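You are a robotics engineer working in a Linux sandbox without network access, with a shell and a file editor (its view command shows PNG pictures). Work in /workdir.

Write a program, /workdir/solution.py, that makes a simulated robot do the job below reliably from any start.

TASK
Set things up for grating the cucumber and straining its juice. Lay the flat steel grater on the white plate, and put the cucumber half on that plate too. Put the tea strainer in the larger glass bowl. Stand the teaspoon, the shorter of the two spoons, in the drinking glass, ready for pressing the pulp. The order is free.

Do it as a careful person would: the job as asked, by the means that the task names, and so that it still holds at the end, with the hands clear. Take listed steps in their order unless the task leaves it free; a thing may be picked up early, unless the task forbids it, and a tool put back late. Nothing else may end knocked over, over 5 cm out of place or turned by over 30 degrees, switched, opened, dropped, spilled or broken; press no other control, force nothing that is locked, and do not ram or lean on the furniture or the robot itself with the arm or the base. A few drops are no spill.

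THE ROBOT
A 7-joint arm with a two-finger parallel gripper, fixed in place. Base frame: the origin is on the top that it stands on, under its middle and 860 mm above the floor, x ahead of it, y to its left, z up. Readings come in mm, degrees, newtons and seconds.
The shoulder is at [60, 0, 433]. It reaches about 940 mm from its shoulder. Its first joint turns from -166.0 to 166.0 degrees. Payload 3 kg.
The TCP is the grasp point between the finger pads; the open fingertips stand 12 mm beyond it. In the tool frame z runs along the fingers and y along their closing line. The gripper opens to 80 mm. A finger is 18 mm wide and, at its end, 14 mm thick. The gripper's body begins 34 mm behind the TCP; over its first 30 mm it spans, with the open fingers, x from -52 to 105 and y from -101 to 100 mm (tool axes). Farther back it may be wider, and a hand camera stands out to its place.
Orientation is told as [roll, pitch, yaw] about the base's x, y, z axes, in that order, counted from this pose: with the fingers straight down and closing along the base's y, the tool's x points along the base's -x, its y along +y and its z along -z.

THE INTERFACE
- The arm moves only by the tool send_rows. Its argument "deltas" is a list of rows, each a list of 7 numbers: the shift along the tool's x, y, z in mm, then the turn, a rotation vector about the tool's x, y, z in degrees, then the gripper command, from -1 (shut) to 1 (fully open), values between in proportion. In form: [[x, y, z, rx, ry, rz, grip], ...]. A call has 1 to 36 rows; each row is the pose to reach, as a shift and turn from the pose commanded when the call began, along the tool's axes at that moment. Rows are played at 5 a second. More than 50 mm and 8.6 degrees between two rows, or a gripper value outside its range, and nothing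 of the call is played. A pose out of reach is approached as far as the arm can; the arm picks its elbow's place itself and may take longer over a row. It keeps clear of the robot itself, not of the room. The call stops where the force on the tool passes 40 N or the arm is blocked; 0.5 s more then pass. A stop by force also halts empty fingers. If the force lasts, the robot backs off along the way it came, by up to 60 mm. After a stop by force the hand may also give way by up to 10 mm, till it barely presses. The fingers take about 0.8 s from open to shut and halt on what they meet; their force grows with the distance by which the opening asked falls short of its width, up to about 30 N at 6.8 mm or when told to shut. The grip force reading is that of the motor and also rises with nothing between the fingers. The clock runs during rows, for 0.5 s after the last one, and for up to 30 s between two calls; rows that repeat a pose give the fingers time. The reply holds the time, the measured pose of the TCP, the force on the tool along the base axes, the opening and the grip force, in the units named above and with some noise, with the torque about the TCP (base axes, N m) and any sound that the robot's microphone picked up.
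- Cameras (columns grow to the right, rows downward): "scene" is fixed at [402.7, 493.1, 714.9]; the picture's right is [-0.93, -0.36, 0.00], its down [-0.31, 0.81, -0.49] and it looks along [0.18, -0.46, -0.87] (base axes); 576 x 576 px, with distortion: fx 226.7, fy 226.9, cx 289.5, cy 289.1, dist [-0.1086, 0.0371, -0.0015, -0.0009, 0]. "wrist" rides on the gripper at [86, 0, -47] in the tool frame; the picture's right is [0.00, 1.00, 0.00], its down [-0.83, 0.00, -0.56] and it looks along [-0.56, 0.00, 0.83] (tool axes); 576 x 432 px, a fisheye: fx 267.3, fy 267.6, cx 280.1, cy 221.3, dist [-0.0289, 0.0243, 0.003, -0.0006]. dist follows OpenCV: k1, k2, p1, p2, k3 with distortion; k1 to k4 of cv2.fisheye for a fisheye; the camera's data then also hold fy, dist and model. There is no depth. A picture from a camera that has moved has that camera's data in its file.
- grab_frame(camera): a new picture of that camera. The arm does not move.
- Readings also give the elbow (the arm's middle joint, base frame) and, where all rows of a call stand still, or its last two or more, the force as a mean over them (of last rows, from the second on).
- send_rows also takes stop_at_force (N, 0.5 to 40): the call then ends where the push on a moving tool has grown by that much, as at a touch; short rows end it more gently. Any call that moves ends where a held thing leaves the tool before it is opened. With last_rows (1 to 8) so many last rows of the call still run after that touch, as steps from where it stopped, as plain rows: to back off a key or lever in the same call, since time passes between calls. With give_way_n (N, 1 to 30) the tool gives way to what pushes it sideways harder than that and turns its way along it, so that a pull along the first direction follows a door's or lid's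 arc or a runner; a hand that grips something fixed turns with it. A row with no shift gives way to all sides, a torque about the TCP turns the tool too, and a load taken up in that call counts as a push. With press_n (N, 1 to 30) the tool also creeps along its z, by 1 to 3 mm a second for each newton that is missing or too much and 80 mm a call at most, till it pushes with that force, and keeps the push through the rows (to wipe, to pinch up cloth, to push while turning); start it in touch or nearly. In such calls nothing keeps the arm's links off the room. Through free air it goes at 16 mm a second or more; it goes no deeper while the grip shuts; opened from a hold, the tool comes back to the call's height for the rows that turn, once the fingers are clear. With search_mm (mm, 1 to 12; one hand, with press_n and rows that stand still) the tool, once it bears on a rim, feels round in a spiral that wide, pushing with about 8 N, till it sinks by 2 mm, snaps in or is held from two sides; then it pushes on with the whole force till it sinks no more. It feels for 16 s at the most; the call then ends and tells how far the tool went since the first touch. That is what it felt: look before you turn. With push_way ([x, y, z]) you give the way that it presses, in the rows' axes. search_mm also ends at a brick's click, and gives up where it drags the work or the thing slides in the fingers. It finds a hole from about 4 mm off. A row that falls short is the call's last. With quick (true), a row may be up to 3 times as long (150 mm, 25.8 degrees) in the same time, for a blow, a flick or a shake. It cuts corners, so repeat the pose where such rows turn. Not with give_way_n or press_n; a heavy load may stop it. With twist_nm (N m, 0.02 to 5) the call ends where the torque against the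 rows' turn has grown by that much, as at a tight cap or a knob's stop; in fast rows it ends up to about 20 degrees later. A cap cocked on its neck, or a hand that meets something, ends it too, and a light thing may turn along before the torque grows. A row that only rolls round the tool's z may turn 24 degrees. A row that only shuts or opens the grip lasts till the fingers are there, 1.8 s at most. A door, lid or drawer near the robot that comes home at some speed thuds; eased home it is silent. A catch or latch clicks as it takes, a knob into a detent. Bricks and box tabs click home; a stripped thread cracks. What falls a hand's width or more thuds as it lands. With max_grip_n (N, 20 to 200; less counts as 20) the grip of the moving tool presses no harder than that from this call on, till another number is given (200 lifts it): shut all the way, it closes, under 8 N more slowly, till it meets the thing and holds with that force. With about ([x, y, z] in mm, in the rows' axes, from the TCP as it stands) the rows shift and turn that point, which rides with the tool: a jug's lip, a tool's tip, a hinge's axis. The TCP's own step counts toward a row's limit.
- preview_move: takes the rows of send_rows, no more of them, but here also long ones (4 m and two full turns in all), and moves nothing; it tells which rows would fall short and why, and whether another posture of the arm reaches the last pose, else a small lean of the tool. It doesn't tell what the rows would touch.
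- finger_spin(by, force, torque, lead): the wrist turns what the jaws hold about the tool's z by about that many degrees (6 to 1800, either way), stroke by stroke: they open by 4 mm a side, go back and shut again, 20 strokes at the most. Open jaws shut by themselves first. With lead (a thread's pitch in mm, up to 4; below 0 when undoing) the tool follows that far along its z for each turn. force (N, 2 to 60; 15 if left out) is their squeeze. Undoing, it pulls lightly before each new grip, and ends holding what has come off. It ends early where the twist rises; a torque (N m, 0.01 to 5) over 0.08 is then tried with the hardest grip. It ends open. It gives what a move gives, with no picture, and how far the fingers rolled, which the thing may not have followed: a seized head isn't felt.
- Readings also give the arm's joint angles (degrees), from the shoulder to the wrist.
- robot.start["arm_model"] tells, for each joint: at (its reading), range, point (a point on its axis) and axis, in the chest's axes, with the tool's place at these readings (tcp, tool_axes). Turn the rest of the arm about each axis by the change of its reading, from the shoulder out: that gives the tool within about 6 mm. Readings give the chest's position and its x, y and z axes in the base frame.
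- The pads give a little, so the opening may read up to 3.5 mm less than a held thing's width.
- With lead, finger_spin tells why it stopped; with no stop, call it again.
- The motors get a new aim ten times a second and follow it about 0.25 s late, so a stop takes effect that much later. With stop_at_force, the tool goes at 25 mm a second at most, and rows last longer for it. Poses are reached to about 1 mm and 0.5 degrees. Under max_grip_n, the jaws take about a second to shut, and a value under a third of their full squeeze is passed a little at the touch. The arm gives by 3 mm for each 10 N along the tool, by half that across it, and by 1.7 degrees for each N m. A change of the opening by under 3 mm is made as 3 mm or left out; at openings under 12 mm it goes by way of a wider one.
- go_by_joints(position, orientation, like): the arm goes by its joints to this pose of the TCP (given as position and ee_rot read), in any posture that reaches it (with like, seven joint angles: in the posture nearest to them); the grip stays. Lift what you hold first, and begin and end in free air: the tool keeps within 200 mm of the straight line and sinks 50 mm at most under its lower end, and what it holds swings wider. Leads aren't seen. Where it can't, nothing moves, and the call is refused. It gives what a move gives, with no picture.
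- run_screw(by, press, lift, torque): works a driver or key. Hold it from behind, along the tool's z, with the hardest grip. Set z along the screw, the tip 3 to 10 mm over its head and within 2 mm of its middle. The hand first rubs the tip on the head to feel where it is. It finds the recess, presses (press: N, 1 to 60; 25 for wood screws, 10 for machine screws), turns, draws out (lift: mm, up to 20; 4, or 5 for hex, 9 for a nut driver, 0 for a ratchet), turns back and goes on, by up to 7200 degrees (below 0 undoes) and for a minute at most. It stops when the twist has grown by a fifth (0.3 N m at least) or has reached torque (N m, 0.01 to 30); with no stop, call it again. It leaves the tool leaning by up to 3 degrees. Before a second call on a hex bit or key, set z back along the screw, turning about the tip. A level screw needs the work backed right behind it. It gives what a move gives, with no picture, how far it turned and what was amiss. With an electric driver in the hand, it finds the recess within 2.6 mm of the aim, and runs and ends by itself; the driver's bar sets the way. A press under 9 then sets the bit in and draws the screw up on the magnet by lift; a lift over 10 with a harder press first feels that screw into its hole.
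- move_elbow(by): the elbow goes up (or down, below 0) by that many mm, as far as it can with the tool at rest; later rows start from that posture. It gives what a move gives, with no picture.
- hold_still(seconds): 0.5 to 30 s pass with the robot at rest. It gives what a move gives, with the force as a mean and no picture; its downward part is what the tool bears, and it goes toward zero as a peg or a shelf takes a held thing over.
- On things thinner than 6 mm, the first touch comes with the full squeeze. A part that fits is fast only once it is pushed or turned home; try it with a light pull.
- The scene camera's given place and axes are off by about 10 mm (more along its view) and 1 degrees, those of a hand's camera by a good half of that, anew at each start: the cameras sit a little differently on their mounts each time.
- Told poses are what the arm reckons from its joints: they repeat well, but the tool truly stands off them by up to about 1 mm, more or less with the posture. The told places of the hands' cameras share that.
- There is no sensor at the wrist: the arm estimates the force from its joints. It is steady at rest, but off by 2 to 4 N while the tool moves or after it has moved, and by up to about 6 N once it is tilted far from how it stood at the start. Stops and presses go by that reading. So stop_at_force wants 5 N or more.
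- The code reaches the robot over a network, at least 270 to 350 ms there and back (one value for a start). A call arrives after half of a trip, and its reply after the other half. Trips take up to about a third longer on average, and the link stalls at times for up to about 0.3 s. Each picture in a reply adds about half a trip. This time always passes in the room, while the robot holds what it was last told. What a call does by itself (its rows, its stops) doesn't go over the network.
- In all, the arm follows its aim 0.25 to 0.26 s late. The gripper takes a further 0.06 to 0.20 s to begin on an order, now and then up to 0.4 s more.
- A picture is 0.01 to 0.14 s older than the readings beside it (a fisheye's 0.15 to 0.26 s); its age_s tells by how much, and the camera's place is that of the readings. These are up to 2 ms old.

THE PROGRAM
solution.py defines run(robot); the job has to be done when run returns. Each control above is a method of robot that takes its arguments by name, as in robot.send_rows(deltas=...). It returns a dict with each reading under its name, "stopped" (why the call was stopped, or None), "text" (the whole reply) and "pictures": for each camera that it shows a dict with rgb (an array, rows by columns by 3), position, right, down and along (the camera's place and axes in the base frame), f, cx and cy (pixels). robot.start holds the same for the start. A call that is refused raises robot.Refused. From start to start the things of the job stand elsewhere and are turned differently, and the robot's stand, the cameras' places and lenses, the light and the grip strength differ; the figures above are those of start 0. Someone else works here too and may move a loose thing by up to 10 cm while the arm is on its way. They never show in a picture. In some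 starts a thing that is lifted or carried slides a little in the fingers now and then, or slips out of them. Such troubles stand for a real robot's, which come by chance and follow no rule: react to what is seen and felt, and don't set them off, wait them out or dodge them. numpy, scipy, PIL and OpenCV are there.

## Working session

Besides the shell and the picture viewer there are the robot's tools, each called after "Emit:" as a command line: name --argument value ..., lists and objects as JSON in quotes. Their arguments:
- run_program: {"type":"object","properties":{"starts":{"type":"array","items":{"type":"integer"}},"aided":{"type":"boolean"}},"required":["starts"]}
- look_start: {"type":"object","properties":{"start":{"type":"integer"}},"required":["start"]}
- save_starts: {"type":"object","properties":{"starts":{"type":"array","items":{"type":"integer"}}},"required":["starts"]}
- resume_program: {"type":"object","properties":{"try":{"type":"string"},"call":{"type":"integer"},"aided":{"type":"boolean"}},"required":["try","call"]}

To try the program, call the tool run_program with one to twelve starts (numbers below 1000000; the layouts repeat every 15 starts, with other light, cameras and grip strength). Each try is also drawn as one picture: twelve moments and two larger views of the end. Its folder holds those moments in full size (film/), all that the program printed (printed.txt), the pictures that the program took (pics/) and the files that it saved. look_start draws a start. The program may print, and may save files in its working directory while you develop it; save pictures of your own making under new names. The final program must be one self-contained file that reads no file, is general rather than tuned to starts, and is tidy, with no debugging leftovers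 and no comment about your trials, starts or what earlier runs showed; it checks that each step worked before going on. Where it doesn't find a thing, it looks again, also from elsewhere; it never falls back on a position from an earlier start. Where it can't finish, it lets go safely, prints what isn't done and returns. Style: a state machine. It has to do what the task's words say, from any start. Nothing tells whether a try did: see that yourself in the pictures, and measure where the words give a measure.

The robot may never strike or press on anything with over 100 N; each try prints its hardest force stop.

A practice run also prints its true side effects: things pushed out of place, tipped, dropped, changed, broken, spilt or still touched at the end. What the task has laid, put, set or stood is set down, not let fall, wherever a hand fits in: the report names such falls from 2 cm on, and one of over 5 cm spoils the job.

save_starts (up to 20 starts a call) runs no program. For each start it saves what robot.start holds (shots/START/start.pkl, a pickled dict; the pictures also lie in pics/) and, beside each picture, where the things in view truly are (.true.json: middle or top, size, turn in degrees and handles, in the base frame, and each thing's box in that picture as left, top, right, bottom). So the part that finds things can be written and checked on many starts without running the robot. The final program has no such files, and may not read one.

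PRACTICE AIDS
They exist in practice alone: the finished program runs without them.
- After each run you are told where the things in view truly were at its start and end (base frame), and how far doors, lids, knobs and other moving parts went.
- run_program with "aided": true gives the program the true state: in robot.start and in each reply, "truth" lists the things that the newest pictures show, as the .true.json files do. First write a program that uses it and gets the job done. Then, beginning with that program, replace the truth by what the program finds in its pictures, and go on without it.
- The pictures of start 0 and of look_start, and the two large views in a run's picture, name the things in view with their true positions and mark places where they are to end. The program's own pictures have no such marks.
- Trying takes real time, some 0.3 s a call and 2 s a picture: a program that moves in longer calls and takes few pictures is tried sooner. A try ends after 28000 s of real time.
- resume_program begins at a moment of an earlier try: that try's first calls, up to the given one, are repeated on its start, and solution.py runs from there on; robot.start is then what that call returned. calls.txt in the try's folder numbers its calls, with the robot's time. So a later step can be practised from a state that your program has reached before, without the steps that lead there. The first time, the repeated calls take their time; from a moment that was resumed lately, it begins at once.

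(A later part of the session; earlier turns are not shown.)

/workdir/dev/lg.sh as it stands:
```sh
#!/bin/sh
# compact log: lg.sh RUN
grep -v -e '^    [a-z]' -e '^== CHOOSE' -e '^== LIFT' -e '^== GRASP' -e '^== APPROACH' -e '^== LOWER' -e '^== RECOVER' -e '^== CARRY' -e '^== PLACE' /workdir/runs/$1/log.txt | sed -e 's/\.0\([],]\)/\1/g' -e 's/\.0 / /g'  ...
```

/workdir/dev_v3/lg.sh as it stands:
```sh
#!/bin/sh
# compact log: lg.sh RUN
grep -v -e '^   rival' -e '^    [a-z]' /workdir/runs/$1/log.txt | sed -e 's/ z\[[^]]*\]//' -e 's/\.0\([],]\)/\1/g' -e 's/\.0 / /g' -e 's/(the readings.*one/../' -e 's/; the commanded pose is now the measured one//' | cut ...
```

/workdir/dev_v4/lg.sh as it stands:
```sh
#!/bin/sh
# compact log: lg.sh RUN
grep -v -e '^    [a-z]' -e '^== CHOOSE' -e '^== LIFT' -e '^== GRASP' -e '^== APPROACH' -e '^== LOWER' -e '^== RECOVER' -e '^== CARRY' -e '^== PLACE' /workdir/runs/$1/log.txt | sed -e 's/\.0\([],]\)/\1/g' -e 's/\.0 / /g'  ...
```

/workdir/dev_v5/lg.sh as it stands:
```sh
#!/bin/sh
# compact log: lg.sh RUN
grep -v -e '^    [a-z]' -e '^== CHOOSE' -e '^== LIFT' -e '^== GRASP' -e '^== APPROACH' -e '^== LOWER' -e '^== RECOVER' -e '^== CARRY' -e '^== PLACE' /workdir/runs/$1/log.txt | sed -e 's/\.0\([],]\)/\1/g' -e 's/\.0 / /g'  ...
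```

View /tmp/s.png

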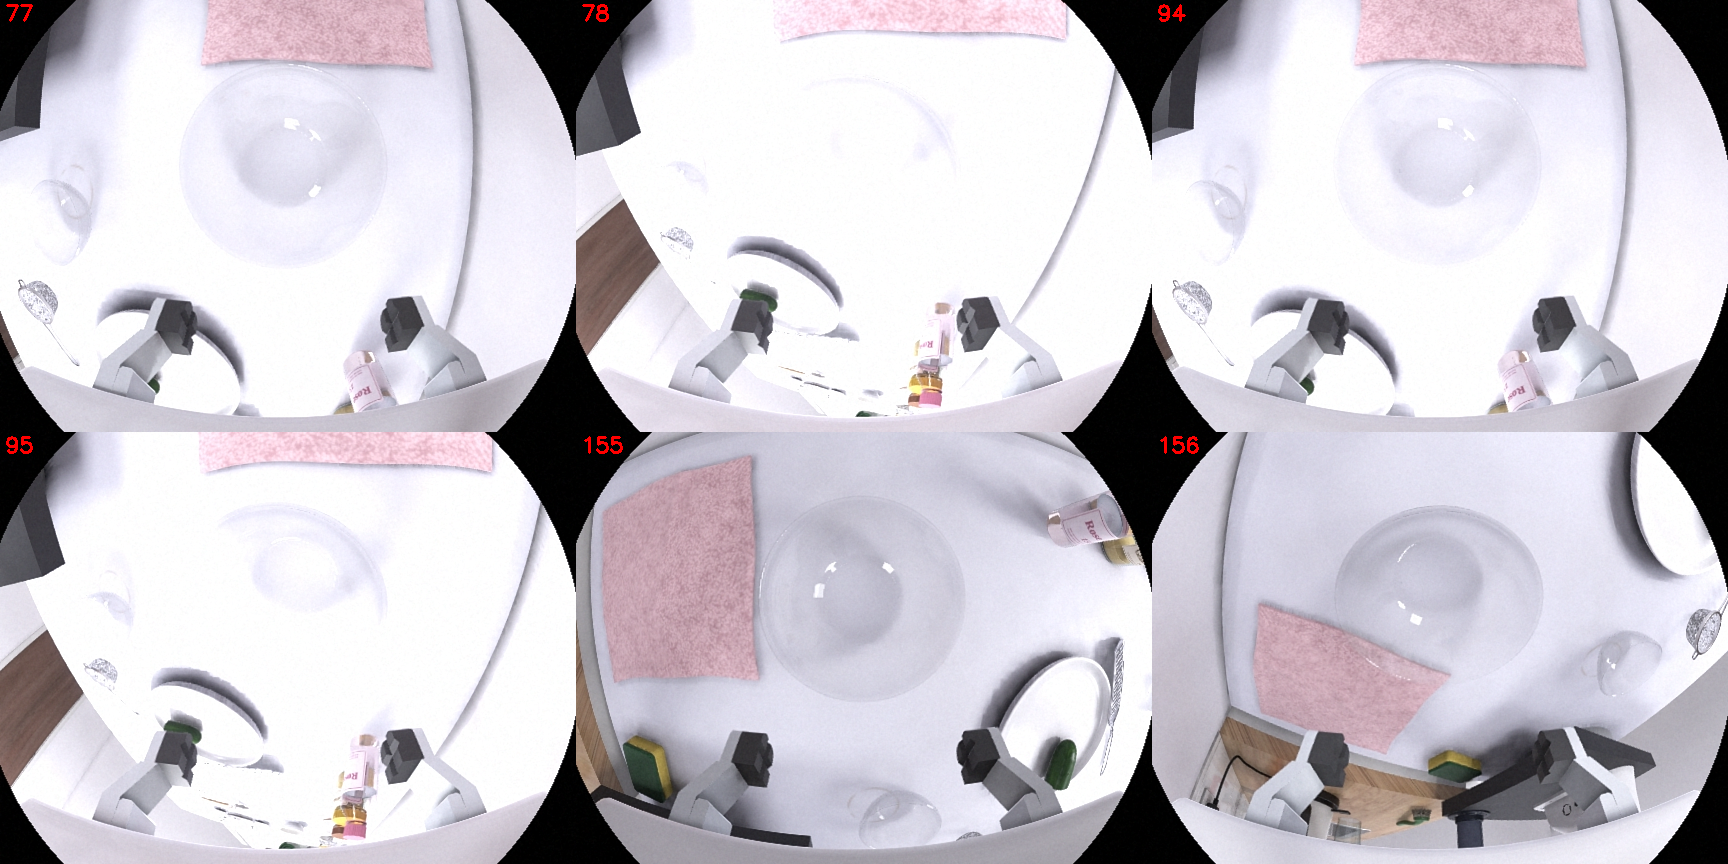

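```bash
cd /workdir/dev && ./lg.sh 021_start48 | grep -v -e 'track' -e route | cut -c1-150 | head -190
```

```text
== ORIENT  call 0 t 0
 table [502,237,0] 0.75 1.08
== SURVEY  call 10 t 19
== LOCATE grater call 35 t 59
 find plate score 0.92 [495,226,0] true [498,227,11] err 3.1 pic 17 views 2
 find grater score 0.72 [857,-104,2] y175 t0 true [859,-102,2] y177 t0 err 2.9 pic 19 views 2
 plan 2.3 DELIVER [32,0,2] 66 0 a-15 b-0 cam- [-7,60,0,81,3,24,-185] 
== DESCEND grater call 46 t 103
 down off [0.4,-0.2,1.4] F [1.2,0.7,3] w 79.9 gf 0.0
 shut off [0.5,-0.1,2.2] F [0,0.9,1] w 64.3 gf 37.2
 hold w 64.3 n 34 present 0.84 best 0.84 [0,0,0]  [846,-102,85] y175 t0 true [847,-101,85] y176 t0 err 1.9 pic 23
== SIGHT grater call 57 t 120
 (truth: teaspoon [706,106,7] -> [705,101,7] tilt 8 tcp [814,-100,98] )
 !! go_by_joints call 58 the held thing left the tool [739,116,134] w 11.6
SIGHT: the grater has slipped out
== LOCATE grater call 60 t 128
 find plate score 0.93 [496,227,0] true [498,227,11] err 1.9 pic 25 views 2
 propped grater score 0.79 (flat 0.77) [751,189,4] y145 t1 true [753,190,2] y146 t0 err 2.6 pic 28
 find grater score 0.77 [751,190,2] y146 t0 true [753,190,2] y146 t0 err 1.7 pic 28 views 3
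 propped grater score 0.77 (flat 0.75) [750,190,3] y145 t1 true [753,190,2] y146 t0 err 2.6 pic 31
 find grater score 0.75 [751,189,2] y145 t0 true [753,190,2] y146 t0 err 1.8 pic 31 views 3
 plan 3 DELIVER [65,0,2] 66 0 a0 b0 cam- [19,51,1,93,-1,36,-125] 
== DESCEND grater call 80 t 192
 down off [-0.3,0.1,1.6] F [1.1,-0.8,4.5] w 79.9 gf 0.0
 shut off [-0.1,-0.1,2.4] F [1.2,0.6,0] w 63.9 gf 37.0
 hold w 63.9 n 33 present 0.80 best 0.80 [0,0,0]  [751,190,84] y146 t0 true [753,190,85] y146 t0 err 2.1 pic 35
 placing 0.2 DELIVER [545,239,18] y165 t4  tool tilt 4 way [[591,65,99],[591,65,51],[481,256,51],[481,256,24]] shows True
 !! go_by_joints call 93 practice drop [615,102,114] w 0.0
CARRY: the grater has slipped out
== LOCATE grater call 95 t 222
 find plate score 0.90 [496,227,0] true [498,227,11] err 1.9 pic 37 views 2
 propped grater score 0.57 (flat 0.49) [678,64,6] y153 t2 true [680,65,4] y154 t1 err 2.8 pic 40
 find grater score 0.57 [678,64,6] y153 t2 true [680,65,4] y154 t1 err 2.8 pic 40 views 3
 plan 1.7 DELIVER [32,0,2] 66 0 a2 b-0 cam- [7,41,1,114,-3,26,-143] 
 (truth: plate [498,227,11] -> [466,268,11] tilt 0 tcp [628,57,163] )
 (truth: plate [466,268,11] -> [453,286,11] tilt 0 tcp [649,79,97] )
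== DESCEND grater call 110 t 262
 !! send_rows call 116 stopped in row 5: force changed by as much as was aske [649,78,16] w 79.6
 down off [0.5,0.3,5.2] F [1.2,0.2,3.1] w 79.6 gf 0.2
 (truth: teaspoon [704,99,9] -> [707,95,7] tilt 13 tcp [649,78,16] )
 shut off [-0.3,0.2,5] F [0.1,-0.5,-2.4] w 64.6 gf 37.0
 hold w 64.6 n 23 present 0.63 best 0.63 [0,0,0]  [678,64,85] y154 t2 true [680,63,86] y152 t2 err 2.4 pic 44
 placing 0.1 DELIVER [540,251,18] y180 t4  tool tilt 3 way [[455,58,91],[455,58,54],[507,251,54],[507,251,27]] shows True
 hold w 64.3 n 23 present 0.61 best 0.61 [0,0,0]  [488,58,82] y180 t4 true [490,57,83] y178 t5 err 2.6 pic 45
LOWER: the plate has moved
== SIGHT grater call 125 t 286
 (truth: cucumber half [559,-41,19] -> [574,-55,20] tilt 55 tcp [455,58,91] )
 !! go_by_joints call 126 the held thing left the tool [520,-2,121] w 7.1
SIGHT: the grater has slipped out
== LOCATE grater call 128 t 293
 find plate score 0.93 [450,286,0] true [453,286,11] err 3.5 pic 47 views 2
 find plate score 0.87 [450,286,0] true [453,286,11] err 3.3 pic 49 views 2
 propped grater score 0.73 (flat 0.68) [552,10,5] y-167 t3 true [554,11,2] y-167 t0 err 2.1 pic 52
 find grater score 0.68 [553,9,2] y-167 t0 true [554,11,2] y-167 t0 err 2.5 pic 52 views 3
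 plan 3.2 DELIVER [65,0,2] 66 0 a0 b-0 cam- [-3,27,1,146,-6,6,-188] 
== DESCEND grater call 146 t 336
 down off [0.4,-0.1,1.6] F [-1.6,0,5] w 79.9 gf 0.0
 shut off [0.3,-0.1,1.7] F [-0.2,1.6,1.1] w 63.9 gf 36.3
 hold w 63.9 n 32 present 0.44 best 0.45 [2,0,0]  [550,8,85] y-168 t0 true [553,10,86] y-167 t0 err 3.7 pic 56
== SIGHT grater call 157 t 354
 hold w 63.9 n 32 present 0.45 best 0.45 [0,0,0]  [517,141,130] y-167 t7 true [520,144,130] y-165 t7 err 4.2 pic 57
 find plate score 0.43 [449,286,0] true [453,286,11] err 3.6 pic 57 views 1
 placing 0.2 DELIVER [497,300,18] y-135 t4  tool tilt 4 way [[581,179,99],[581,179,51],[451,254,51],[451,254,23]] shows False
 hold w 63.9 n 32 present 0.50 best 0.52 [0,0,2]  [627,225,93] y-135 t4 true [629,229,94] y-134 t4 err 4.7 pic 58
 down off [0.2,-1.2,0.5] F [1.9,-1.1,1] w 63.9 gf 36.7
== CHECK grater call 168 t 378
 find plate score 0.89 [451,286,0] true [453,286,11] err 1.6 pic 61 views 2
 placed grater score 0.66 met True [497,301,20] y-135 t5 true [500,303,18] y-135 t5 err 3.3 pic 61
== LOCATE cucumber half call 173 t 385
 find plate score 0.91 [451,286,0] true [453,286,11] err 1.9 pic 63 views 2
 find cucumber half score 0.99 [575,-55,19] y-133 t0 true [574,-55,20] y-131 t55 err 1.1 pic 65 views 2
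 plan 1.6 DELIVER [8,0,21] 38 0 a-0 b-0 cam+ [-2,32,-4,132,7,17,-58] 
== DESCEND cucumber half call 185 t 406
 down off [0.2,-0.1,-0.1] F [-0.6,-0.3,-0.1] w 66 gf 0.0
 shut off [0.1,-0.1,-0.3] F [-0.8,-0.3,0] w 37.7 gf 17.9
 placing 1.2 DELIVER [405,325,26] y-40 t0  tool tilt 0 way [[466,117,64],[466,117,55],[411,320,55],[411,320,28]] shows True
 !! go_by_joints call 197 practice drop [466,117,64] w 0.0
CARRY: the cucumber half has slipped out
== LOCATE cucumber half call 200 t 437
 find plate score 0.86 [451,286,0] true [453,286,11] err 2.5 pic 71 views 2
 propped cucumber half score 0.98 (flat 0.96) [459,121,22] y-38 t0 true [461,121,19] y-38 t54 err 2.4 pic 74
 find cucumber half score 0.96 [459,122,19] y-37 t0 true [461,121,19] y-38 t54 err 2.4 pic 74 views 3
 plan 1.4 DELIVER [8,0,21] 38 0 a0 b-0 cam- [20,25,-2,148,8,7,47] 
== DESCEND cucumber half call 213 t 461
 down off [0,0,0.5] F [-0.1,1.3,2.5] w 66 gf 0.0
 shut off [-0.1,-0.1,0.4] F [-0.2,1.3,2.4] w 38.1 gf 18.5
 placing 1.1 DELIVER [405,325,26] y-40 t0  tool tilt 0 way [[281,319,65],[281,319,55],[411,319,55],[411,319,28]] shows True
 down off [-0.1,0.6,-0.3] F [1.7,2.2,0.5] w 38.1 gf 18.4
== CHECK cucumber half call 233 t 498
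 find plate score 0.87 [450,286,0] true [453,286,11] err 2.9 pic 82 views 2
 placed grater score 0.69 met True [497,300,19] y-135 t7 true [500,303,18] y-135 t5 err 4.3 pic 82
 placed cucumber half score 0.98 met True [405,324,27] y-38 t0 true [406,324,25] y-38 t54 err 0.8 pic 82
== LOCATE tea strainer call 238 t 505
 find large bowl score 0.38 [236,453,0] true [236,454,35] err 1.2 pic 84 views 2
 find tea strainer score 0.71 [333,-40,24] y-50 t0 true [334,-39,24] y-51 t0 err 1.7 pic 86 views 2
 plan 3 DELIVER [-10,0,22] 17 0 a0 b-4 cam- [5,18,-8,167,7,-2,41] 
== DESCEND tea strainer call 250 t 526
 down off [0.3,0.4,-0] F [-1.2,0.5,1.3] w 36.4 gf 0.1
 shut off [0.2,0.4,-0] F [-1.2,0.5,1.3] w 17 gf 37.0
 hold w 17 n 30 present 0.89 best 0.89 [0,0,0]  [367,-45,109] y-50 t0 true [367,-43,109] y-50 t0 err 1.7 pic 90
 placing 1.5 DELIVER [196,460,57] y-10 t33  tool tilt 33 way [[116,341,153],[116,341,134],[186,462,134],[186,462,60]] shows True
 !! go_by_joints call 262 practice drop [275,216,152] w 0.0
CARRY: the tea strainer has slipped out
== LOCATE tea strainer call 264 t 557
 find large bowl score 0.40 [236,452,0] true [236,454,35] err 1.8 pic 92 views 2
 placed tea strainer score 0.06 met True [203,472,54] y-35 t36 true [267,225,24] y-7 t3 err 255.5 pic 92
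 propped tea strainer score 0.45 (flat 0.39) [267,224,25] y-7 t4 true [267,225,24] y-7 t3 err 1.3 pic 95
 propped tea strainer score 0.45 (flat 0.39) [267,224,25] y-7 t4 true [267,225,24] y-7 t3 err 1.3 pic 95
 find tea strainer score 0.44 [266,224,25] y-7 t5 true [267,225,24] y-7 t3 err 1.4 pic 95 views 3
 plan 7.3 DELIVER [-65,0,8] 17 0 a1 b-13 cam- [77,19,-9,167,20,2,55] 
== DESCEND tea strainer call 279 t 611
 !! send_rows call 285 stopped in row 4: force changed by as much as was aske [201,234,17] w 36.0
 down off [0,-0.1,3.3] F [-1,1.4,1.5] w 36 gf 0.1
 shut off [0,-0.2,3.3] F [-1,1.5,1.4] w 16.7 gf 37.5
 placing 0.6 DELIVER [216,417,57] y60 t33  tool tilt 34 way [[320,329,191],[320,329,157],[185,366,157],[185,366,84]] shows True
 down off [0.4,1.3,1.4] F [1.5,1.7,4.7] w 16.7 gf 37.2
== CHECK tea strainer call 299 t 651
 find large bowl score 0.29 [236,453,0] true [236,454,35] err 1.3 pic 102 views 2
 placed tea strainer score 0.71 met True [215,424,58] y63 t34 true [215,425,57] y63 t33 err 0.7 pic 102
== LOCATE teaspoon call 304 t 658
 find drinking glass score 0.89 [703,394,0] true [703,396,46] err 1.8 pic 104 views 2
 find teaspoon score 0.60 [706,93,7] y121 t0 true [707,95,7] y120 t13 err 1.7 pic 106 views 2
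 plan 2.5 DELIVER [-48,0,3] 7 0 a15 b0 cam+ [-1,55,3,85,14,49,50] 
== DESCEND teaspoon call 315 t 680
 down off [-0.1,-0.5,1.4] F [-1,1,3.4] w 24.5 gf 0.0
 shut off [-0.1,-0.5,1.6] F [0.2,1,2.1] w 7.8 gf 37.4
 hold w 7.5 n 31 present 0.68 best 0.75 [0,0,-4]  [713,84,90] y121 t0 true [712,85,89] y120 t15 err 1.4 pic 110
 placing 1 DELIVER [714,401,72] y-150 t61  tool tilt 46 way [[644,324,227],[644,324,212],[729,409,212],[729,409,118]] shows True
 !! go_by_joints call 327 practice drop [693,304,236] w 0.0
CARRY: the teaspoon has slipped out
== LOCATE teaspoon call 329 t 709
 find drinking glass score 0.85 [703,395,0] true [703,396,46] err 0.5 pic 112 views 2
 placed teaspoon score 0.42 met True [710,400,69] y-134 t55 true [780,379,7] y-138 t5 err 72.7 pic 112
 propped teaspoon score 0.45 (flat 0.43) [781,378,5] y-139 t1 true [780,379,7] y-138 t5 err 1.8 pic 115
 find teaspoon score 0.43 [780,377,7] y-139 t0 true [780,379,7] y-138 t5 err 2.5 pic 115 views 3
 propped teaspoon score 0.46 (flat 0.44) [780,377,6] y-138 t1 true [780,379,7] y-138 t5 err 2.1 pic 118
 find teaspoon score 0.44 [780,377,7] y-139 t0 true [780,379,7] y-138 t5 err 2.2 pic 118 views 3
 plan inf DRAG [0,0,0] 0 0 a-17 b-31 cam- [16,67,4,62,39,56,69] ([45,0,27],[13,-74,0])
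== DESCEND teaspoon call 348 t 769
 down off [-0.2,-0.3,-0.2] F [-0.3,1,0.5] w 0 gf 28.6
== DRAG teaspoon call 354 t 782
 (truth: teaspoon [780,379,7] -> [795,307,7] tilt 1 tcp [746,348,26] )
 down off [15.1,-71.9,-5.9] F [1.3,4.8,9.5] w 0 gf 28.4
== LOCATE teaspoon call 356 t 788
 find drinking glass score 0.89 [703,395,0] true [703,396,46] err 1.4 pic 122 views 2
 placed teaspoon score 0.41 met True [693,398,69] y-27 t57 true [794,305,7] y-139 t0 err 137.2 pic 122
 propped teaspoon score 0.54 (flat 0.52) [794,304,6] y-138 t0 true [794,305,7] y-139 t0 err 1.2 pic 125
 find teaspoon score 0.52 [794,304,7] y-138 t0 true [794,305,7] y-139 t0 err 1.2 pic 125 views 3
 plan 6.5 PARK [5,0,12] 7 0 a-14 b-6 cam+ [18,66,4,67,12,37,-57] 
== DESCEND teaspoon call 370 t 829
 down off [-0.2,0.3,1.3] F [-0.2,0.5,2.1] w 29.6 gf 0.2
 (truth: teaspoon [794,305,7] -> [790,308,11] tilt 89 tcp [790,300,14] )
 shut off [-0.3,0.2,1.3] F [-0.2,-1.2,1] w 2 gf 37.2
GRASP: the fingers missed the teaspoon
 (truth: teaspoon [790,308,11] -> [786,309,7] tilt 13 tcp [790,300,14] )
== LOCATE teaspoon call 380 t 848
 find drinking glass score 0.88 [703,395,0] true [703,396,46] err 1.4 pic 129 views 2
 placed teaspoon score 0.34 met True [707,402,69] y-124 t55 true [786,309,7] y-133 t13 err 122.1 pic 129
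 propped teaspoon score 0.48 (flat 0.45) [785,308,6] y-133 t2 true [786,309,7] y-133 t13 err 1.4 pic 132
 find teaspoon score 0.45 [787,308,7] y-132 t0 true [786,309,7] y-133 t13 err 1.6 pic 132 views 3
 plan 7.3 PARK [-27,0,6] 7 0 a-13 b8 cam+ [25,68,-2,65,0,32,22] 
== DESCEND teaspoon call 394 t 890
DESCEND: the teaspoon has moved
== LOCATE teaspoon call 400 t 900
 find drinking glass score 0.89 [703,394,0] true [703,396,46] err 1.6 pic 136 views 2
 placed teaspoon score 0.43 met True [695,395,63] y-35 t57 true [786,309,7] y-133 t13 err 124.9 pic 136
 propped teaspoon score 0.48 (flat 0.47) [786,308,5] y-132 t2 true [786,309,7] y-133 t13 err 1.2 pic 139
 find teaspoon score 0.47 [786,308,7] y-132 t0 true [786,309,7] y-133 t13 err 1.4 pic 139 views 3
 plan 7.5 PARK [5,0,12] 7 0 a-13 b-8 cam+ [20,66,1,66,19,42,-87] 
== DESCEND teaspoon call 413 t 942
 down off [0.5,0.3,2.4] F [-0.6,-0.3,3.6] w 44.9 gf 0.5
 (truth: teaspoon [786,309,7] -> [781,312,11] tilt 83 tcp [783,303,16] )
 shut off [0.5,0.3,2.6] F [0.7,1.4,0.9] w 2 gf 36.8
GRASP: the fingers missed the teaspoon
 (truth: teaspoon [781,312,11] -> [773,313,7] tilt 18 tcp [784,303,16] )
== LOCATE teaspoon call 423 t 961
 find drinking glass score 0.89 [703,395,0] true [703,396,46] err 1 pic 143 views 2
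 placed teaspoon score 0.39 met True [709,400,66] y-113 t57 true [773,313,7] y-101 t18 err 107.6 pic 143
 propped teaspoon score 0.64 (flat 0.64) [773,312,6] y-103 t0 true [773,313,7] y-101 t18 err 1.2 pic 146
 find teaspoon score 0.64 [773,312,7] y-102 t0 true [773,313,7] y-101 t18 err 1.1 pic 146 views 3
 plan 5.1 PARK [5,0,12] 7 0 a-15 b-0 cam+ [18,64,4,70,14,39,-69] 
== DESCEND teaspoon call 436 t 994
 !! send_rows call 442 stopped in row 7: force changed by as much as was aske [770,306,14] w 23.8
 down off [-0.2,-0.5,1.3] F [-1.3,0,1.9] w 23.8 gf 0.0
 shut off [-0.2,-0.4,1.3] F [-1.2,0.4,1.8] w 4.8 gf 37.9
 placing 2.4 PARK [604,58,8] y1 t0  tool tilt 15 way [[610,58,89],[610,58,14]] shows False
 down off [-0.3,0.1,0.3] F [-0.7,1.7,2.5] w 4.8 gf 36.6
== LOCATE teaspoon call 453 t 1028
 find drinking glass score 0.89 [703,395,0] true [703,396,46] err 0.8 pic 153 views 2
 placed teaspoon score 0.40 met True [697,401,70] y-32 t57 true [604,64,7] y4 t13 err 349.6 pic 153
```

```bash
cd /workdir/dev && ./lg.sh 021_start48 | grep -v -e 'track' -e route | tail -n +191| grep -v -e propped -e 'find drink' -e ' placed' | cut -c1-130 | head -90; ls ../runs/021_start48; cat ../runs/021_start48/*.txt | grep -i -e dropped -e 'side eff' | head
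```

```text
 find teaspoon score 0.56 [603,63,7] y6 t0 true [604,64,7] y4 t13 err 1.8 pic 156 views 3
 plan 2.4 PARK [-27,0,6] 7 0 a-0 b0 cam+ [3,34,3,130,-6,16,-150] 
== DESCEND teaspoon call 466 t 1074
 !! send_rows call 472 stopped in row 7: force changed by as much as was aske [576,61,12] w 28.9
 down off [0.1,0.2,1.7] F [-0.1,1.3,2.3] w 28.9 gf 0.1
 (truth: teaspoon [604,64,7] -> [603,55,11] tilt 92 tcp [576,61,12] )
 shut off [0.2,0.2,1.7] F [0.4,1,1.8] w 1.7 gf 36.6
GRASP: the fingers missed the teaspoon
 (truth: teaspoon [603,55,11] -> [605,66,7] tilt 0 tcp [576,61,12] )
== LOCATE teaspoon call 476 t 1093
 find teaspoon score 0.59 [604,64,7] y-1 t0 true [605,66,7] y-1 t0 err 2.1 pic 163 views 3
 plan 2.6 PARK [-27,0,6] 7 0 a-0 b-0 cam+ [0,34,5,129,-11,17,-189] 
== DESCEND teaspoon call 489 t 1140
 down off [0.2,0.2,1.6] F [-0.2,1,4.4] w 29.6 gf 0.0
 (truth: teaspoon [605,66,7] -> [603,74,10] tilt 87 tcp [577,65,12] )
 shut off [0.1,0.3,1.9] F [1,0.8,1.7] w 1.7 gf 37.0
GRASP: the fingers missed the teaspoon
 (truth: teaspoon [603,74,10] -> [605,68,7] tilt 13 tcp [577,65,12] )
== LOCATE teaspoon call 499 t 1159
 find teaspoon score 0.55 [604,66,7] y4 t0 true [605,68,7] y3 t13 err 2.7 pic 170 views 3
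 plan 2.1 PARK [-17,0,8] 7 0 a-0 b0 cam+ [7,35,0,127,0,17,-152] 
== DESCEND teaspoon call 512 t 1197
 down off [-0,0.2,1.6] F [1,0.3,5.4] w 29.6 gf 0.1
 (truth: teaspoon [605,68,7] -> [605,62,11] tilt 93 tcp [587,65,12] )
 shut off [-0,0.2,1.9] F [2,0.5,3.4] w 1.7 gf 36.9
GRASP: the fingers missed the teaspoon
 (truth: teaspoon [605,62,11] -> [607,70,7] tilt 13 tcp [587,65,12] )
== LOCATE teaspoon call 522 t 1216
 find teaspoon score 0.57 [606,70,7] y2 t0 true [607,70,7] y0 t13 err 0.9 pic 177 views 3
 plan 2.9 PARK [-17,0,8] 7 0 a-0 b-0 cam+ [-2,36,8,127,-14,18,-189] 
== DESCEND teaspoon call 535 t 1263
 down off [0.2,-0,1.6] F [1.3,0.4,5.3] w 29.9 gf 0.0
 (truth: teaspoon [607,70,7] -> [608,75,11] tilt 87 tcp [590,69,12] )
 shut off [0.1,-0,1.6] F [1.4,1.1,1.9] w 2 gf 37.1
GRASP: the fingers missed the teaspoon
 (truth: teaspoon [608,75,11] -> [610,70,7] tilt 13 tcp [590,69,12] )
== LOCATE teaspoon call 545 t 1282
 find teaspoon score 0.54 [609,68,7] y6 t0 true [610,70,7] y5 t13 err 2.2 pic 184 views 3
 plan 2.4 PARK [-38,0,4] 7 0 a-0 b0 cam+ [6,34,1,131,-2,16,-152] 
== DESCEND teaspoon call 558 t 1319
 !! send_rows call 564 stopped in row 7: force changed by as much as was aske [570,64,12] w 29.2
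 down off [0.1,-0.1,1.6] F [-2.3,3.1,0.4] w 29.2 gf 0.3
 (truth: teaspoon [610,70,7] -> [609,54,10] tilt 93 tcp [571,64,12] )
 shut off [0.2,-0.1,2.1] F [-0.1,0.9,2.8] w 1.7 gf 37.1
GRASP: the fingers missed the teaspoon
 (truth: teaspoon [609,54,10] -> [611,66,7] tilt 18 tcp [571,64,13] )
== LOCATE teaspoon call 568 t 1338
 find teaspoon score 0.52 [610,65,7] y-6 t0 true [611,66,7] y-4 t18 err 1.4 pic 191 views 3
 plan 3.1 PARK [-38,0,4] 7 0 a-0 b-0 cam+ [2,34,4,130,-8,16,-186] 
== DESCEND teaspoon call 581 t 1385
 !! send_rows call 587 stopped in row 7: force changed by as much as was aske [572,67,12] w 29.6
 down off [0.5,0.1,1.5] F [-0.4,0.4,3.2] w 29.6 gf 0.0
 (truth: teaspoon [611,66,7] -> [611,82,8] tilt 19 tcp [572,67,12] )
 shut off [0.4,0.1,1.5] F [-0.3,-0.4,3.6] w 7.1 gf 37.1
 hold w 6.8 n 21 present 0.43 best 0.48 [-2,2,-2]  [606,80,91] y21 t0 true [610,82,91] y18 t20 err 4.3 pic 195
 placing 0.4 PARK [604,58,7] y1 t0  tool tilt 0 way [[567,57,88],[567,57,12]] shows False
 hold w 6.8 n 21 present 0.41 best 0.49 [0,2,0]  [604,58,83] y1 t0 true [608,59,83] y-2 t20 err 3.8 pic 196
 down off [0,0.4,0.1] F [-0.7,-0.7,2.8] w 6.8 gf 37.1
 (truth: teaspoon [608,59,8] -> [607,54,7] tilt 18 tcp [567,58,13] )
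== REVIEW teaspoon call 597 t 1415
== CHECK grater call 597 t 1415
 find plate score 0.90 [451,286,0] true [453,286,11] err 1.6 pic 198 views 2
== REVIEW grater call 602 t 1422
== CHECK tea strainer call 602 t 1422
 find large bowl score 0.34 [381,336,0] true [236,454,35] err 187 pic 200 views 2
 find large bowl score 0.30 [447,301,0] true [236,454,35] err 260.5 pic 202 views 2
 find large bowl score 0.23 [440,287,0] true [236,454,35] err 263.6 pic 204 views 2
== LOCATE tea strainer call 615 t 1442
 find large bowl score 0.23 [478,281,0] true [236,454,35] err 297.1 pic 206 views 2
 find tea strainer score 0.46 [215,424,57] y63 t33 true [215,425,57] y63 t33 err 1.5 pic 209 views 3
 plan 4.8 PARK [-65,0,8] 17 0 a3 b0 cam- [65,22,5,132,1,56,7] 
== DESCEND tea strainer call 630 t 1498
 down off [0.3,-0.3,0.1] F [-1.7,1.7,1.4] w 36 gf 0.0
 shut off [0.3,-0.2,0.2] F [-1.7,1.8,1.6] w 17 gf 36.7
 placing 2.2 PARK [250,353,24] y31 t0  tool tilt 3 way [[195,320,83],[195,320,8]] shows True
 (truth: large bowl [236,454,35] -> [231,466,35] tilt 0 tcp [195,319,83] )
 !! send_rows call 645 stopped in row 8: force changed by as much as was aske [195,319,18] w 17.3
 down off [0.7,-0.6,9.4] F [-0.1,2.4,1.5] w 17.3 gf 36.9
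 (truth: tea strainer [242,347,58] -> [251,351,30] tilt 14 tcp [195,319,18] )
 (truth: tea strainer [251,351,30] -> [245,351,24] tilt 3 tcp [195,319,18] )
== LOCATE tea strainer call 648 t 1533
 find large bowl score 0.21 [463,278,0] true [231,466,35] err 298.1 pic 216 views 2
 find large bowl score 0.26 [231,465,0] true [231,466,35] err 1.2 pic 218 views 2
 find tea strainer score 0.48 [246,350,24] y29 t0 true [245,351,24] y29 t3 err 1.6 pic 221 views 3
 plan 4.2 DELIVER [-65,0,8] 17 0 a0 b0 cam- [68,23,1,161,3,-4,37] 
== DESCEND tea strainer call 666 t 1592
 !! send_rows call 672 stopped in row 7: force changed by as much as was aske [191,321,12] w 36.4
 down off [0.4,0.1,1.7] F [0.5,1.5,1.5] w 36.4 gf 0.1
 shut off [0.4,0.1,1.7] F [0.1,0.8,0.8] w 17 gf 37.4
 placing 0.5 DELIVER [217,427,57] y70 t33  tool tilt 33 way [[331,333,191],[331,333,155],[196,370,155],[196,370,82]] shows True
calls.txt
film
film.png
log.txt
pics
printed.txt
rec.pkl
solution.py
```

```bash
cd /workdir/dev && ./lg.sh 021_start49 | grep -v -e 'track' -e route -e propped | cut -c1-140 | head -150
```

```text
== ORIENT  call 0 t 0
 table [491,-161,0] -45.25 1.56
== SURVEY  call 10 t 18
== LOCATE grater call 37 t 61
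 find plate score 0.91 [454,-102,0] true [455,-105,11] err 2.9 pic 17 views 2
 find grater score 0.77 [540,-512,2] y-5 t0 true [539,-511,2] y-5 t0 err 1 pic 19 views 2
 plan 1.8 DELIVER [32,0,2] 66 0 a0 b-0 cam- [-44,59,-1,77,2,43,-41] 
== DESCEND grater call 49 t 106
 !! send_rows call 55 stopped in row 7: force changed by as much as was aske [577,-515,13] w 79.9
 down off [-0.1,-0.4,2.3] F [-0.1,0.8,0] w 79.9 gf 0.1
 shut off [0.1,-0.3,2.3] F [0.2,0.4,0.4] w 64.1 gf 43.0
 hold w 64.1 n 29 present 0.58 best 0.58 [0,0,0]  [545,-511,85] y-5 t0 true [539,-510,85] y-5 t0 err 6.2 pic 23
== SIGHT grater call 60 t 123
 hold w 64.1 n 29 present 0.37 best 0.39 [2,0,-4]  [517,-31,183] y20 t45 true [512,-33,186] y0 t46 err 5.6 pic 24
 find plate score 0.46 [452,-108,0] true [455,-105,11] err 3.7 pic 24 views 1
 placing 0.3 DELIVER [409,-132,18] y0 t4  tool tilt 4 way [[569,-259,90],[569,-259,54],[441,-132,54],[441,-132,26]] shows False
 hold w 64.1 n 29 present 0.51 best 0.51 [0,0,0]  [535,-259,81] y-0 t4 true [529,-259,82] y0 t4 err 6.3 pic 25
 !! send_rows call 65 practice drop [516,-207,54] w 0.0
LOWER: the grater has slipped out
== LOCATE grater call 68 t 144
 find plate score 0.85 [455,-103,0] true [455,-105,11] err 1.8 pic 27 views 2
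 find grater score 0.42 [492,-253,8] y-9 t11 true [490,-252,7] y-8 t10 err 2.1 pic 30 views 3
 plan 2.3 DELIVER [32,0,2] 66 0 a-2 b-8 cam- [-33,35,3,127,1,19,-23] 
== DESCEND grater call 83 t 196
 !! send_rows call 89 stopped in row 7: force changed by as much as was aske [522,-259,15] w 79.9
 down off [-0.1,-0.6,2.5] F [0.1,-1.3,2] w 79.9 gf 0.1
 shut off [0,-0.4,2.6] F [-0.3,-1.8,1.1] w 63.5 gf 43.0
 !! send_rows call 93 stopped in row 4: the held thing left the tool [523,-259,61] w 3.4
LIFT: the grater has slipped out
== LOCATE grater call 96 t 220
 find plate score 0.82 [455,-103,0] true [455,-105,11] err 1.7 pic 35 views 2
 find grater score 0.42 [491,-252,10] y-9 t13 true [490,-251,7] y-9 t10 err 1.8 pic 38 views 3
 plan 2.7 DELIVER [32,0,2] 66 0 a-2 b-8 cam- [-33,35,3,126,8,21,-28] 
== DESCEND grater call 111 t 274
 !! send_rows call 117 stopped in row 7: force changed by as much as was aske [520,-258,17] w 79.9
 down off [0.2,-0.2,2.8] F [1.1,-2.1,-0.1] w 79.9 gf 0.0
 shut off [0.4,-0.3,2.9] F [0.4,-1.8,0.4] w 63.9 gf 43.2
 hold w 63.9 n 22 present 0.55 best 0.71 [-2,0,0]  [487,-256,91] y-10 t13 true [488,-256,89] y-9 t10 err 1.2 pic 42
== SIGHT grater call 122 t 292
 !! go_by_joints call 123 the held thing left the tool [557,-277,174] w 15.5
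SIGHT: the grater has slipped out
== LOCATE grater call 125 t 300
 find plate score 0.92 [455,-103,0] true [455,-105,11] err 1.8 pic 44 views 2
 find grater score 0.55 [538,-301,2] y-24 t0 true [536,-299,4] y155 t177 err 2.8 pic 47 views 3
 plan 6.6 DELIVER [100,0,2] 66 0 a-15 b0 cam- [-31,58,0,77,-2,60,-5] 
== DESCEND grater call 140 t 339
 !! send_rows call 146 stopped in row 7: force changed by as much as was aske [631,-343,15] w 79.7
 down off [0.4,-0.3,2.3] F [0.1,-1.3,-0.8] w 79.7 gf 0.0
 shut off [0.2,0.1,2.3] F [0.3,-1.4,-0.3] w 63.5 gf 43.4
 hold w 63.5 n 27 present 0.49 best 0.51 [2,0,0]  [549,-306,85] y-24 t0 true [545,-303,87] y156 t177 err 5 pic 51
== SIGHT grater call 151 t 357
 !! go_by_joints call 153 the held thing left the tool [568,-59,166] w 6.3
SIGHT: the grater has slipped out
== LOCATE grater call 155 t 366
 find plate score 0.76 [454,-103,0] true [455,-105,11] err 1.9 pic 53 views 2
 find grater score 0.42 [456,-47,23] y23 t8 true [453,-47,24] y23 t0 err 3.4 pic 56 views 3
 plan 2.9 DELIVER [65,0,2] 66 0 a-13 b4 cam- [3,29,-3,132,-14,32,-10] 
== DESCEND grater call 170 t 418
 down off [0.4,0,-0.7] F [0.7,0.8,0] w 79.9 gf 0.1
 shut off [0.3,0,-0.6] F [0.5,0.9,-0.2] w 64.1 gf 43.0
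 hold w 64.1 n 23 present 0.78 best 0.78 [0,0,0]  [465,-38,108] y23 t7 true [462,-39,109] y23 t0 err 3.3 pic 60
== SIGHT grater call 181 t 436
 hold w 64.1 n 23 present 0.56 best 0.56 [0,0,0]  [546,-231,118] y46 t9 true [543,-233,119] y47 t14 err 3.8 pic 61
 find plate score 0.38 [451,-101,0] true [455,-105,11] err 6.2 pic 61 views 1
 placing 0.3 DELIVER [414,-135,18] y15 t4  tool tilt 18 way [[634,-209,94],[634,-209,46],[478,-119,46],[478,-119,19]] shows False
 hold w 64.1 n 23 present 0.73 best 0.73 [0,0,0]  [570,-226,93] y15 t4 true [566,-226,93] y15 t8 err 4 pic 62
 !! send_rows call 189 stopped in row 3: force changed by as much as was aske [478,-119,24] w 64.1
 down off [0.2,-0,4.6] F [1.4,-0.7,0.6] w 64.1 gf 42.5
 (truth: grater [411,-136,23] -> [413,-141,19] tilt 5 tcp [478,-119,24] )
 (truth: plate [455,-105,11] -> [457,-111,11] tilt 0 tcp [478,-119,24] )
== CHECK grater call 192 t 459
 find plate score 0.89 [456,-108,0] true [457,-111,11] err 3 pic 65 views 2
 placed grater score 0.63 met True [413,-140,18] y15 t4 true [413,-141,19] y15 t5 err 0.7 pic 65
== LOCATE cucumber half call 197 t 465
 find plate score 0.86 [457,-108,0] true [457,-111,11] err 3.2 pic 67 views 2
 find cucumber half score 0.95 [224,-331,19] y63 t0 true [222,-332,19] y66 t3 err 1.8 pic 69 views 2
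 plan 1.3 DELIVER [8,0,21] 38 0 a0 b-0 cam- [-63,22,0,158,-1,0,-125] 
== DESCEND cucumber half call 208 t 483
 down off [0.1,-0.4,0.4] F [0.2,-0.1,0.4] w 66.1 gf 0.0
 shut off [0,-0.3,0.4] F [-0.6,-0.5,1.6] w 38 gf 19.7
 placing 1.1 DELIVER [446,-49,26] y100 t0  tool tilt 0 way [[600,-197,65],[600,-197,55],[445,-41,55],[445,-41,28]] shows True
 !! go_by_joints call 220 practice drop [354,-373,101] w 0.0
CARRY: the cucumber half has slipped out
== LOCATE cucumber half call 222 t 513
 find plate score 0.86 [457,-108,0] true [457,-111,11] err 2.9 pic 75 views 2
 find cucumber half score 0.85 [416,-425,19] y52 t0 true [418,-423,19] y53 t144 err 2.7 pic 78 views 3
 find cucumber half score 0.90 [415,-425,19] y55 t0 true [418,-423,19] y53 t144 err 3.2 pic 81 views 3
 plan 1.4 DELIVER [8,0,21] 38 0 a0 b0 cam- [-47,35,-2,124,3,21,-107] 
== DESCEND cucumber half call 243 t 554
 down off [0.1,-0.1,-0.3] F [0.8,-0.4,-0.3] w 65.2 gf 0.1
 shut off [0.1,-0.1,-0.3] F [0.5,-0.2,-0.2] w 38 gf 19.8
 placing 1.1 DELIVER [446,-49,26] y100 t0  tool tilt 0 way [[601,-197,64],[601,-197,55],[445,-41,55],[445,-41,28]] shows True
 !! send_rows call 259 stopped in row 3: force changed by as much as was aske [440,-39,31] w 38.0
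 down off [0.5,-1,3.4] F [2.3,-0.7,0.3] w 38 gf 20.0
== CHECK cucumber half call 262 t 593
 find plate score 0.77 [456,-107,0] true [457,-110,11] err 2.9 pic 88 views 2
 placed grater score 0.74 met True [415,-139,19] y15 t6 true [412,-140,19] y15 t5 err 2.6 pic 88
 placed cucumber half score 0.92 met True [442,-49,21] y98 t0 true [442,-50,26] y100 t143 err 1.1 pic 88
== LOCATE tea strainer call 267 t 600
 find large bowl score 0.46 [518,215,0] true [519,217,35] err 1.6 pic 90 views 2
 find tea strainer score 0.82 [343,-278,24] y-31 t0 true [343,-278,24] y-30 t0 err 0.5 pic 92 views 2
 plan 4 DELIVER [-10,0,22] 17 0 a0 b4 cam- [-56,23,9,154,3,5,-20] 
== DESCEND tea strainer call 278 t 624
 down off [-0,-0.5,0.5] F [0.9,0,-0.3] w 36 gf 0.1
 shut off [-0,-0.4,0.5] F [0.8,0.1,-0.3] w 16.9 gf 43.5
 hold w 16.9 n 30 present -0.02 best 0.09 [-8,-2,30] DANGLES [342,-281,109] y-31 t0 true [342,-279,89] y-25 t49 err 2 pic 96
The tea strainer has turned in the fingers.
 placing 1.8 PARK [469,-394,25] y15 t0  tool tilt 4 way [[459,-397,173],[459,-397,23]] shows False
 !! go_by_joints call 290 practice drop [430,-370,149] w 0.0
CARRY: the tea strainer has slipped out
== LOCATE tea strainer call 292 t 654
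 find large bowl score 0.47 [518,216,0] true [519,217,35] err 1.3 pic 98 views 2
 placed tea strainer score 0.09 met True [558,215,61] y176 t35 true [379,-363,24] y1 t3 err 604.9 pic 98
 find tea strainer score 0.60 [380,-363,24] y1 t0 true [379,-363,24] y1 t3 err 0.8 pic 101 views 3
 find tea strainer score 0.68 [380,-364,24] y0 t0 true [379,-363,24] y1 t3 err 1.7 pic 104 views 3
 plan 2.7 DELIVER [-10,0,22] 17 0 a15 b0 cam- [-86,34,25,143,-25,-1,-41] 
== DESCEND tea strainer call 312 t 738
 down off [-0.2,0.1,0.2] F [-0.1,-1.2,1] w 35.6 gf 0.1
 shut off [-0.2,0.1,0.2] F [-0.3,-1.4,1.1] w 16.9 gf 43.3
 hold w 16.9 n 24 present 0.84 best 0.89 [2,0,0]  [373,-362,109] y0 t0 true [368,-362,108] y1 t1 err 5.2 pic 108
 placing 1.8 DELIVER [498,181,57] y60 t33  tool tilt 18 way [[358,136,153],[358,136,134],[493,172,134],[493,172,61]] shows True
 hold w 16.9 n 24 present 0.47 best 0.54 [0,0,-2]  [363,145,150] y60 t33 true [360,141,152] y61 t33 err 5.1 pic 109
LOWER: the large bowl has moved
== SIGHT tea strainer call 329 t 769
 hold w 16.9 n 24 present 0.68 best 0.68 [0,0,0]  [442,95,147] y-73 t40 true [441,100,150] y-73 t40 err 5.2 pic 110
 find large bowl score 0.28 [520,215,0] true [519,217,35] err 2 pic 110 views 1
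CARRY: no way to set the tea strainer down
== SIGHT tea strainer call 332 t 774
 hold w 16.9 n 24 present 0.70 best 0.72 [2,0,2]  [460,80,141] y-42 t20 true [455,84,142] y-41 t21 err 6 pic 111
 find large bowl score 0.17 [541,129,0] true [519,217,35] err 90.4 pic 111 views 1
 hold w 16.7 n 24 present 0.39 best 0.53 [0,0,-2] SLID [394,114,141] y-102 t18 true [395,119,142] y-101 t21 err 5.3 pic 112
 find large bowl score 0.19 [519,215,0] true [519,217,35] err 2.4 pic 112 views 1
CARRY: no way to set the tea strainer down
== SIGHT tea strainer call 338 t 783
 hold w 16.9 n 24 present 0.56 best 0.62 [8,0,-2]  [429,128,169] y-77 t24 true [428,133,170] y-77 t25 err 5.3 pic 113
 find large bowl score 0.28 [520,215,0] true [519,217,35] err 2.1 pic 113 views 1
CARRY: no way to set the tea strainer down
 placing 1.9 PARK [504,-359,24] y-75 t0  tool tilt 13 way [[502,-350,97],[502,-350,22]] shows False
 hold w 16.7 n 24 present 0.72 best 0.78 [2,0,0]  [505,-359,99] y-75 t0 true [503,-353,98] y-75 t3 err 5.8 pic 114
 down off [1.3,0.4,0.8] F [-0.3,-1.5,0.7] w 16.9 gf 42.4
== LOCATE tea strainer call 347 t 806
 find large bowl score 0.45 [520,216,0] true [519,217,35] err 1.6 pic 116 views 2
 placed tea strainer score 0.10 met True [524,183,56] y100 t33 true [504,-351,24] y-75 t3 err 534.4 pic 116
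 find tea strainer score 0.79 [504,-352,24] y-76 t0 true [504,-351,24] y-75 t3 err 1.4 pic 119 views 3
 plan 2.4 DELIVER [-10,0,22] 17 0 a15 b0 cam- [-14,37,-19,131,5,3,43] 
== DESCEND tea strainer call 363 t 854
 down off [0.4,-0.3,-0.1] F [-0.4,0.1,0.7] w 35.6 gf 0.1
 shut off [0.4,-0.2,-0.1] F [-0.5,0.2,0.5] w 16.7 gf 43.0
 hold w 16.9 n 26 present -0.01 best 0.30 [10,2,24] DANGLES [501,-335,100] y-76 t24 true [502,-340,104] y-76 t16 err 4.7 pic 123
The tea strainer has turned in the fingers.
```

```bash
cd /workdir/dev && ./lg.sh 021_start47 | grep -v -e 'track' -e route -e propped -e 'find plate' | cut -c1-140 | head -75; sed -n 160,176p ../runs/021_start48/calls.txt | cut -c1-160; printf 'def run(robot):\n    robot.hold_still(seconds=1)\n' > ../solution.py
```

```text
== ORIENT  call 0 t 0
 table [480,-151,0] -45.25 1.52
== SURVEY  call 10 t 20
== LOCATE grater call 39 t 68
 find grater score 0.71 [447,-454,2] y51 t0 true [447,-456,2] y50 t0 err 1.9 pic 20 views 2
 plan 1.6 DELIVER [32,0,2] 66 0 a0 b-0 cam- [-49,41,2,114,-3,25,-95] 
== DESCEND grater call 50 t 112
 !! send_rows call 56 stopped in row 7: force changed by as much as was aske [468,-429,12] w 79.9
 down off [0.3,-0.3,1.8] F [-1,-0.2,-0.1] w 79.9 gf 0.0
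 shut off [0.4,-0.3,1.8] F [-0.9,-0.2,0] w 64 gf 37.8
 hold w 64 n 43 present 0.64 best 0.64 [0,0,0]  [447,-453,85] y51 t0 true [445,-455,85] y51 t0 err 2.5 pic 24
 placing 0.2 DELIVER [347,-250,18] y30 t4  tool tilt 4 way [[549,-280,90],[549,-280,53],[376,-234,53],[376,-234,26]] shows True
 !! go_by_joints call 62 practice drop [487,-427,106] w 0.0
CARRY: the grater has slipped out
== LOCATE grater call 64 t 140
 find grater score 0.70 [461,-450,2] y45 t0 true [461,-452,2] y45 t0 err 1.8 pic 29 views 3
 plan 1.7 DELIVER [32,0,2] 66 0 a0 b0 cam- [-44,42,-2,112,2,26,-92] 
== DESCEND grater call 77 t 180
 !! send_rows call 83 stopped in row 7: force changed by as much as was aske [485,-427,12] w 79.9
 down off [0.2,-0.3,1.9] F [-0.7,0.9,2.1] w 79.9 gf 0.0
 shut off [0.2,-0.2,1.9] F [-1.1,0.5,2.6] w 64 gf 38.2
 hold w 64 n 43 present 0.71 best 0.71 [0,0,0]  [461,-448,85] y45 t0 true [459,-450,85] y45 t0 err 2.4 pic 33
 placing 0.2 DELIVER [347,-249,18] y30 t4  tool tilt 4 way [[550,-280,90],[550,-280,53],[376,-233,53],[376,-233,26]] shows True
 hold w 64 n 43 present 0.61 best 0.62 [2,0,0]  [520,-297,82] y30 t4 true [518,-298,82] y30 t4 err 2.6 pic 34
 down off [0.2,0.4,0.6] F [-0.3,0.3,1.1] w 64 gf 38.1
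== CHECK grater call 97 t 219
 placed grater score 0.69 met True [349,-249,18] y30 t4 true [349,-250,18] y30 t5 err 1.5 pic 37
== LOCATE cucumber half call 102 t 226
 find cucumber half score 0.99 [292,-394,19] y-165 t0 true [289,-394,19] y-165 t3 err 3.5 pic 41 views 2
 plan 1.4 DELIVER [8,0,21] 38 0 a-0 b-0 cam+ [-64,27,2,142,-6,10,-72] 
== DESCEND cucumber half call 113 t 246
 down off [-0,0.2,-0.1] F [0.3,0.2,0.2] w 65.9 gf 0.0
 shut off [-0.1,0.2,-0.1] F [0.3,0.3,0.3] w 37.7 gf 18.5
 placing 1.1 DELIVER [343,-155,26] y-60 t0  tool tilt 0 way [[446,-63,64],[446,-63,55],[347,-162,55],[347,-162,28]] shows True
CARRY: the cucumber half did not get to its place
== SIGHT cucumber half call 124 t 265
 !! go_by_joints call 125 practice drop [389,-375,121] w 0.0
SIGHT: the cucumber half has slipped out
== LOCATE cucumber half call 127 t 285
 find cucumber half score 0.43 [300,-402,19] y80 t0 true [306,-385,36] y101 t90 err 17.8 pic 50 views 3
 find cucumber half score 0.43 [302,-380,19] y147 t0 true [306,-385,36] y101 t90 err 6.3 pic 53 views 3
 find cucumber half score 0.59 [-5,299,19] y130 t0 true [306,-385,36] y101 t90 err 751.4 pic 56 views 3
 find cucumber half score 0.61 [-4,299,19] y129 t0 true [306,-385,36] y101 t90 err 751.2 pic 59 views 3
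The cucumber half is not where it was thought to be.
== SURVEY cucumber half call 163 t 356
== LOCATE cucumber half call 194 t 408
 find cucumber half score 0.44 [299,-402,19] y80 t0 true [306,-385,36] y101 t90 err 18.2 pic 77 views 3
 find cucumber half score 0.43 [302,-380,19] y146 t0 true [306,-385,36] y101 t90 err 6.1 pic 80 views 3
 plan 1.1 DELIVER [8,0,21] 38 0 a15 b-0 cam- [-61,29,4,133,-15,32,-190] 
== DESCEND cucumber half call 213 t 463
 !! send_rows call 218 stopped in row 4: force changed by as much as was aske [296,-380,38] w 65.9
 down off [1.6,-0.9,17.2] F [0,1.4,-0.6] w 65.9 gf 0.0
DESCEND: the fingers did not get down to the cucumber half
== LOCATE cucumber half call 220 t 476
 find cucumber half score 0.43 [299,-381,19] y151 t0 true [306,-385,36] y-42 t90 err 7.8 pic 87 views 3
 find cucumber half score 0.62 [-5,299,19] y131 t0 true [306,-385,36] y-42 t90 err 751 pic 90 views 3
 plan 5.1 DELIVER [22,0,27] 38 0 a0 b4 cam- [83,19,11,163,-26,1,-11] 
== DESCEND cucumber half call 242 t 521
 down off [-0.9,1.1,2.4] F [-2,1.8,8.1] w 54.8 gf 0.2
 (truth: sponge [-29,283,16] -> [-26,288,21] tilt None tcp [-19,318,31] )
 shut off [-0.9,2.7,4.9] F [-1,2.4,8.5] w 4.4 gf 29.6
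GRASP: the fingers missed the cucumber half
 (truth: sponge [-26,288,21] -> [-35,278,17] tilt None tcp [-19,319,32] )
== LOCATE cucumber half call 252 t 542
 find cucumber half score 0.64 [-13,289,19] y130 t0 true [306,-385,36] y-42 t90 err 745.3 pic 97 views 3
 plan 10.6 PARK [-5,0,27] 38 0 a2 b4 cam+ [89,18,5,169,-21,-7,-171] 
== DESCEND cucumber half call 270 t 578
 down off [-0.7,0.6,2.3] F [0.3,1.5,10.7] w 65.1 gf 0.1
 (truth: sponge [-36,275,16] -> [-30,276,20] tilt None tcp [-4,284,31] )
 shut off [-1.1,0.5,5.6] F [0.5,-0.8,9.9] w 6.7 gf 21.3
GRASP: the fingers missed the cucumber half
 (truth: sponge [-30,276,20] -> [-48,273,17] tilt None tcp [-5,283,33] )
== LOCATE cucumber half call 280 t 600
 find cucumber half score 0.62 [-28,290,19] y-67 t0 true [306,-385,36] y-42 t90 err 752.7 pic 104 views 3
 plan 8.9 PARK [8,0,21] 38 0 a-2 b-4 cam- [97,20,1,169,-21,-11,-150] 
160 358.1 s go_by_joints
161 358.4 s grab_frame
162 361.2 s go_by_joints
163 363.6 s go_by_joints
164 363.9 s grab_frame
165 367.8 s send_rows
166 368.9 s send_rows
167 369.2 s grab_frame
168 371.5 s send_rows
169 373.2 s send_rows
170 378.1 s send_rows
171 379.6 s send_rows
172 381.7 s go_by_joints
173 382.0 s grab_frame
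174 384.8 s go_by_joints
175 385.1 s grab_frame
176 387.1 s send_rows
```

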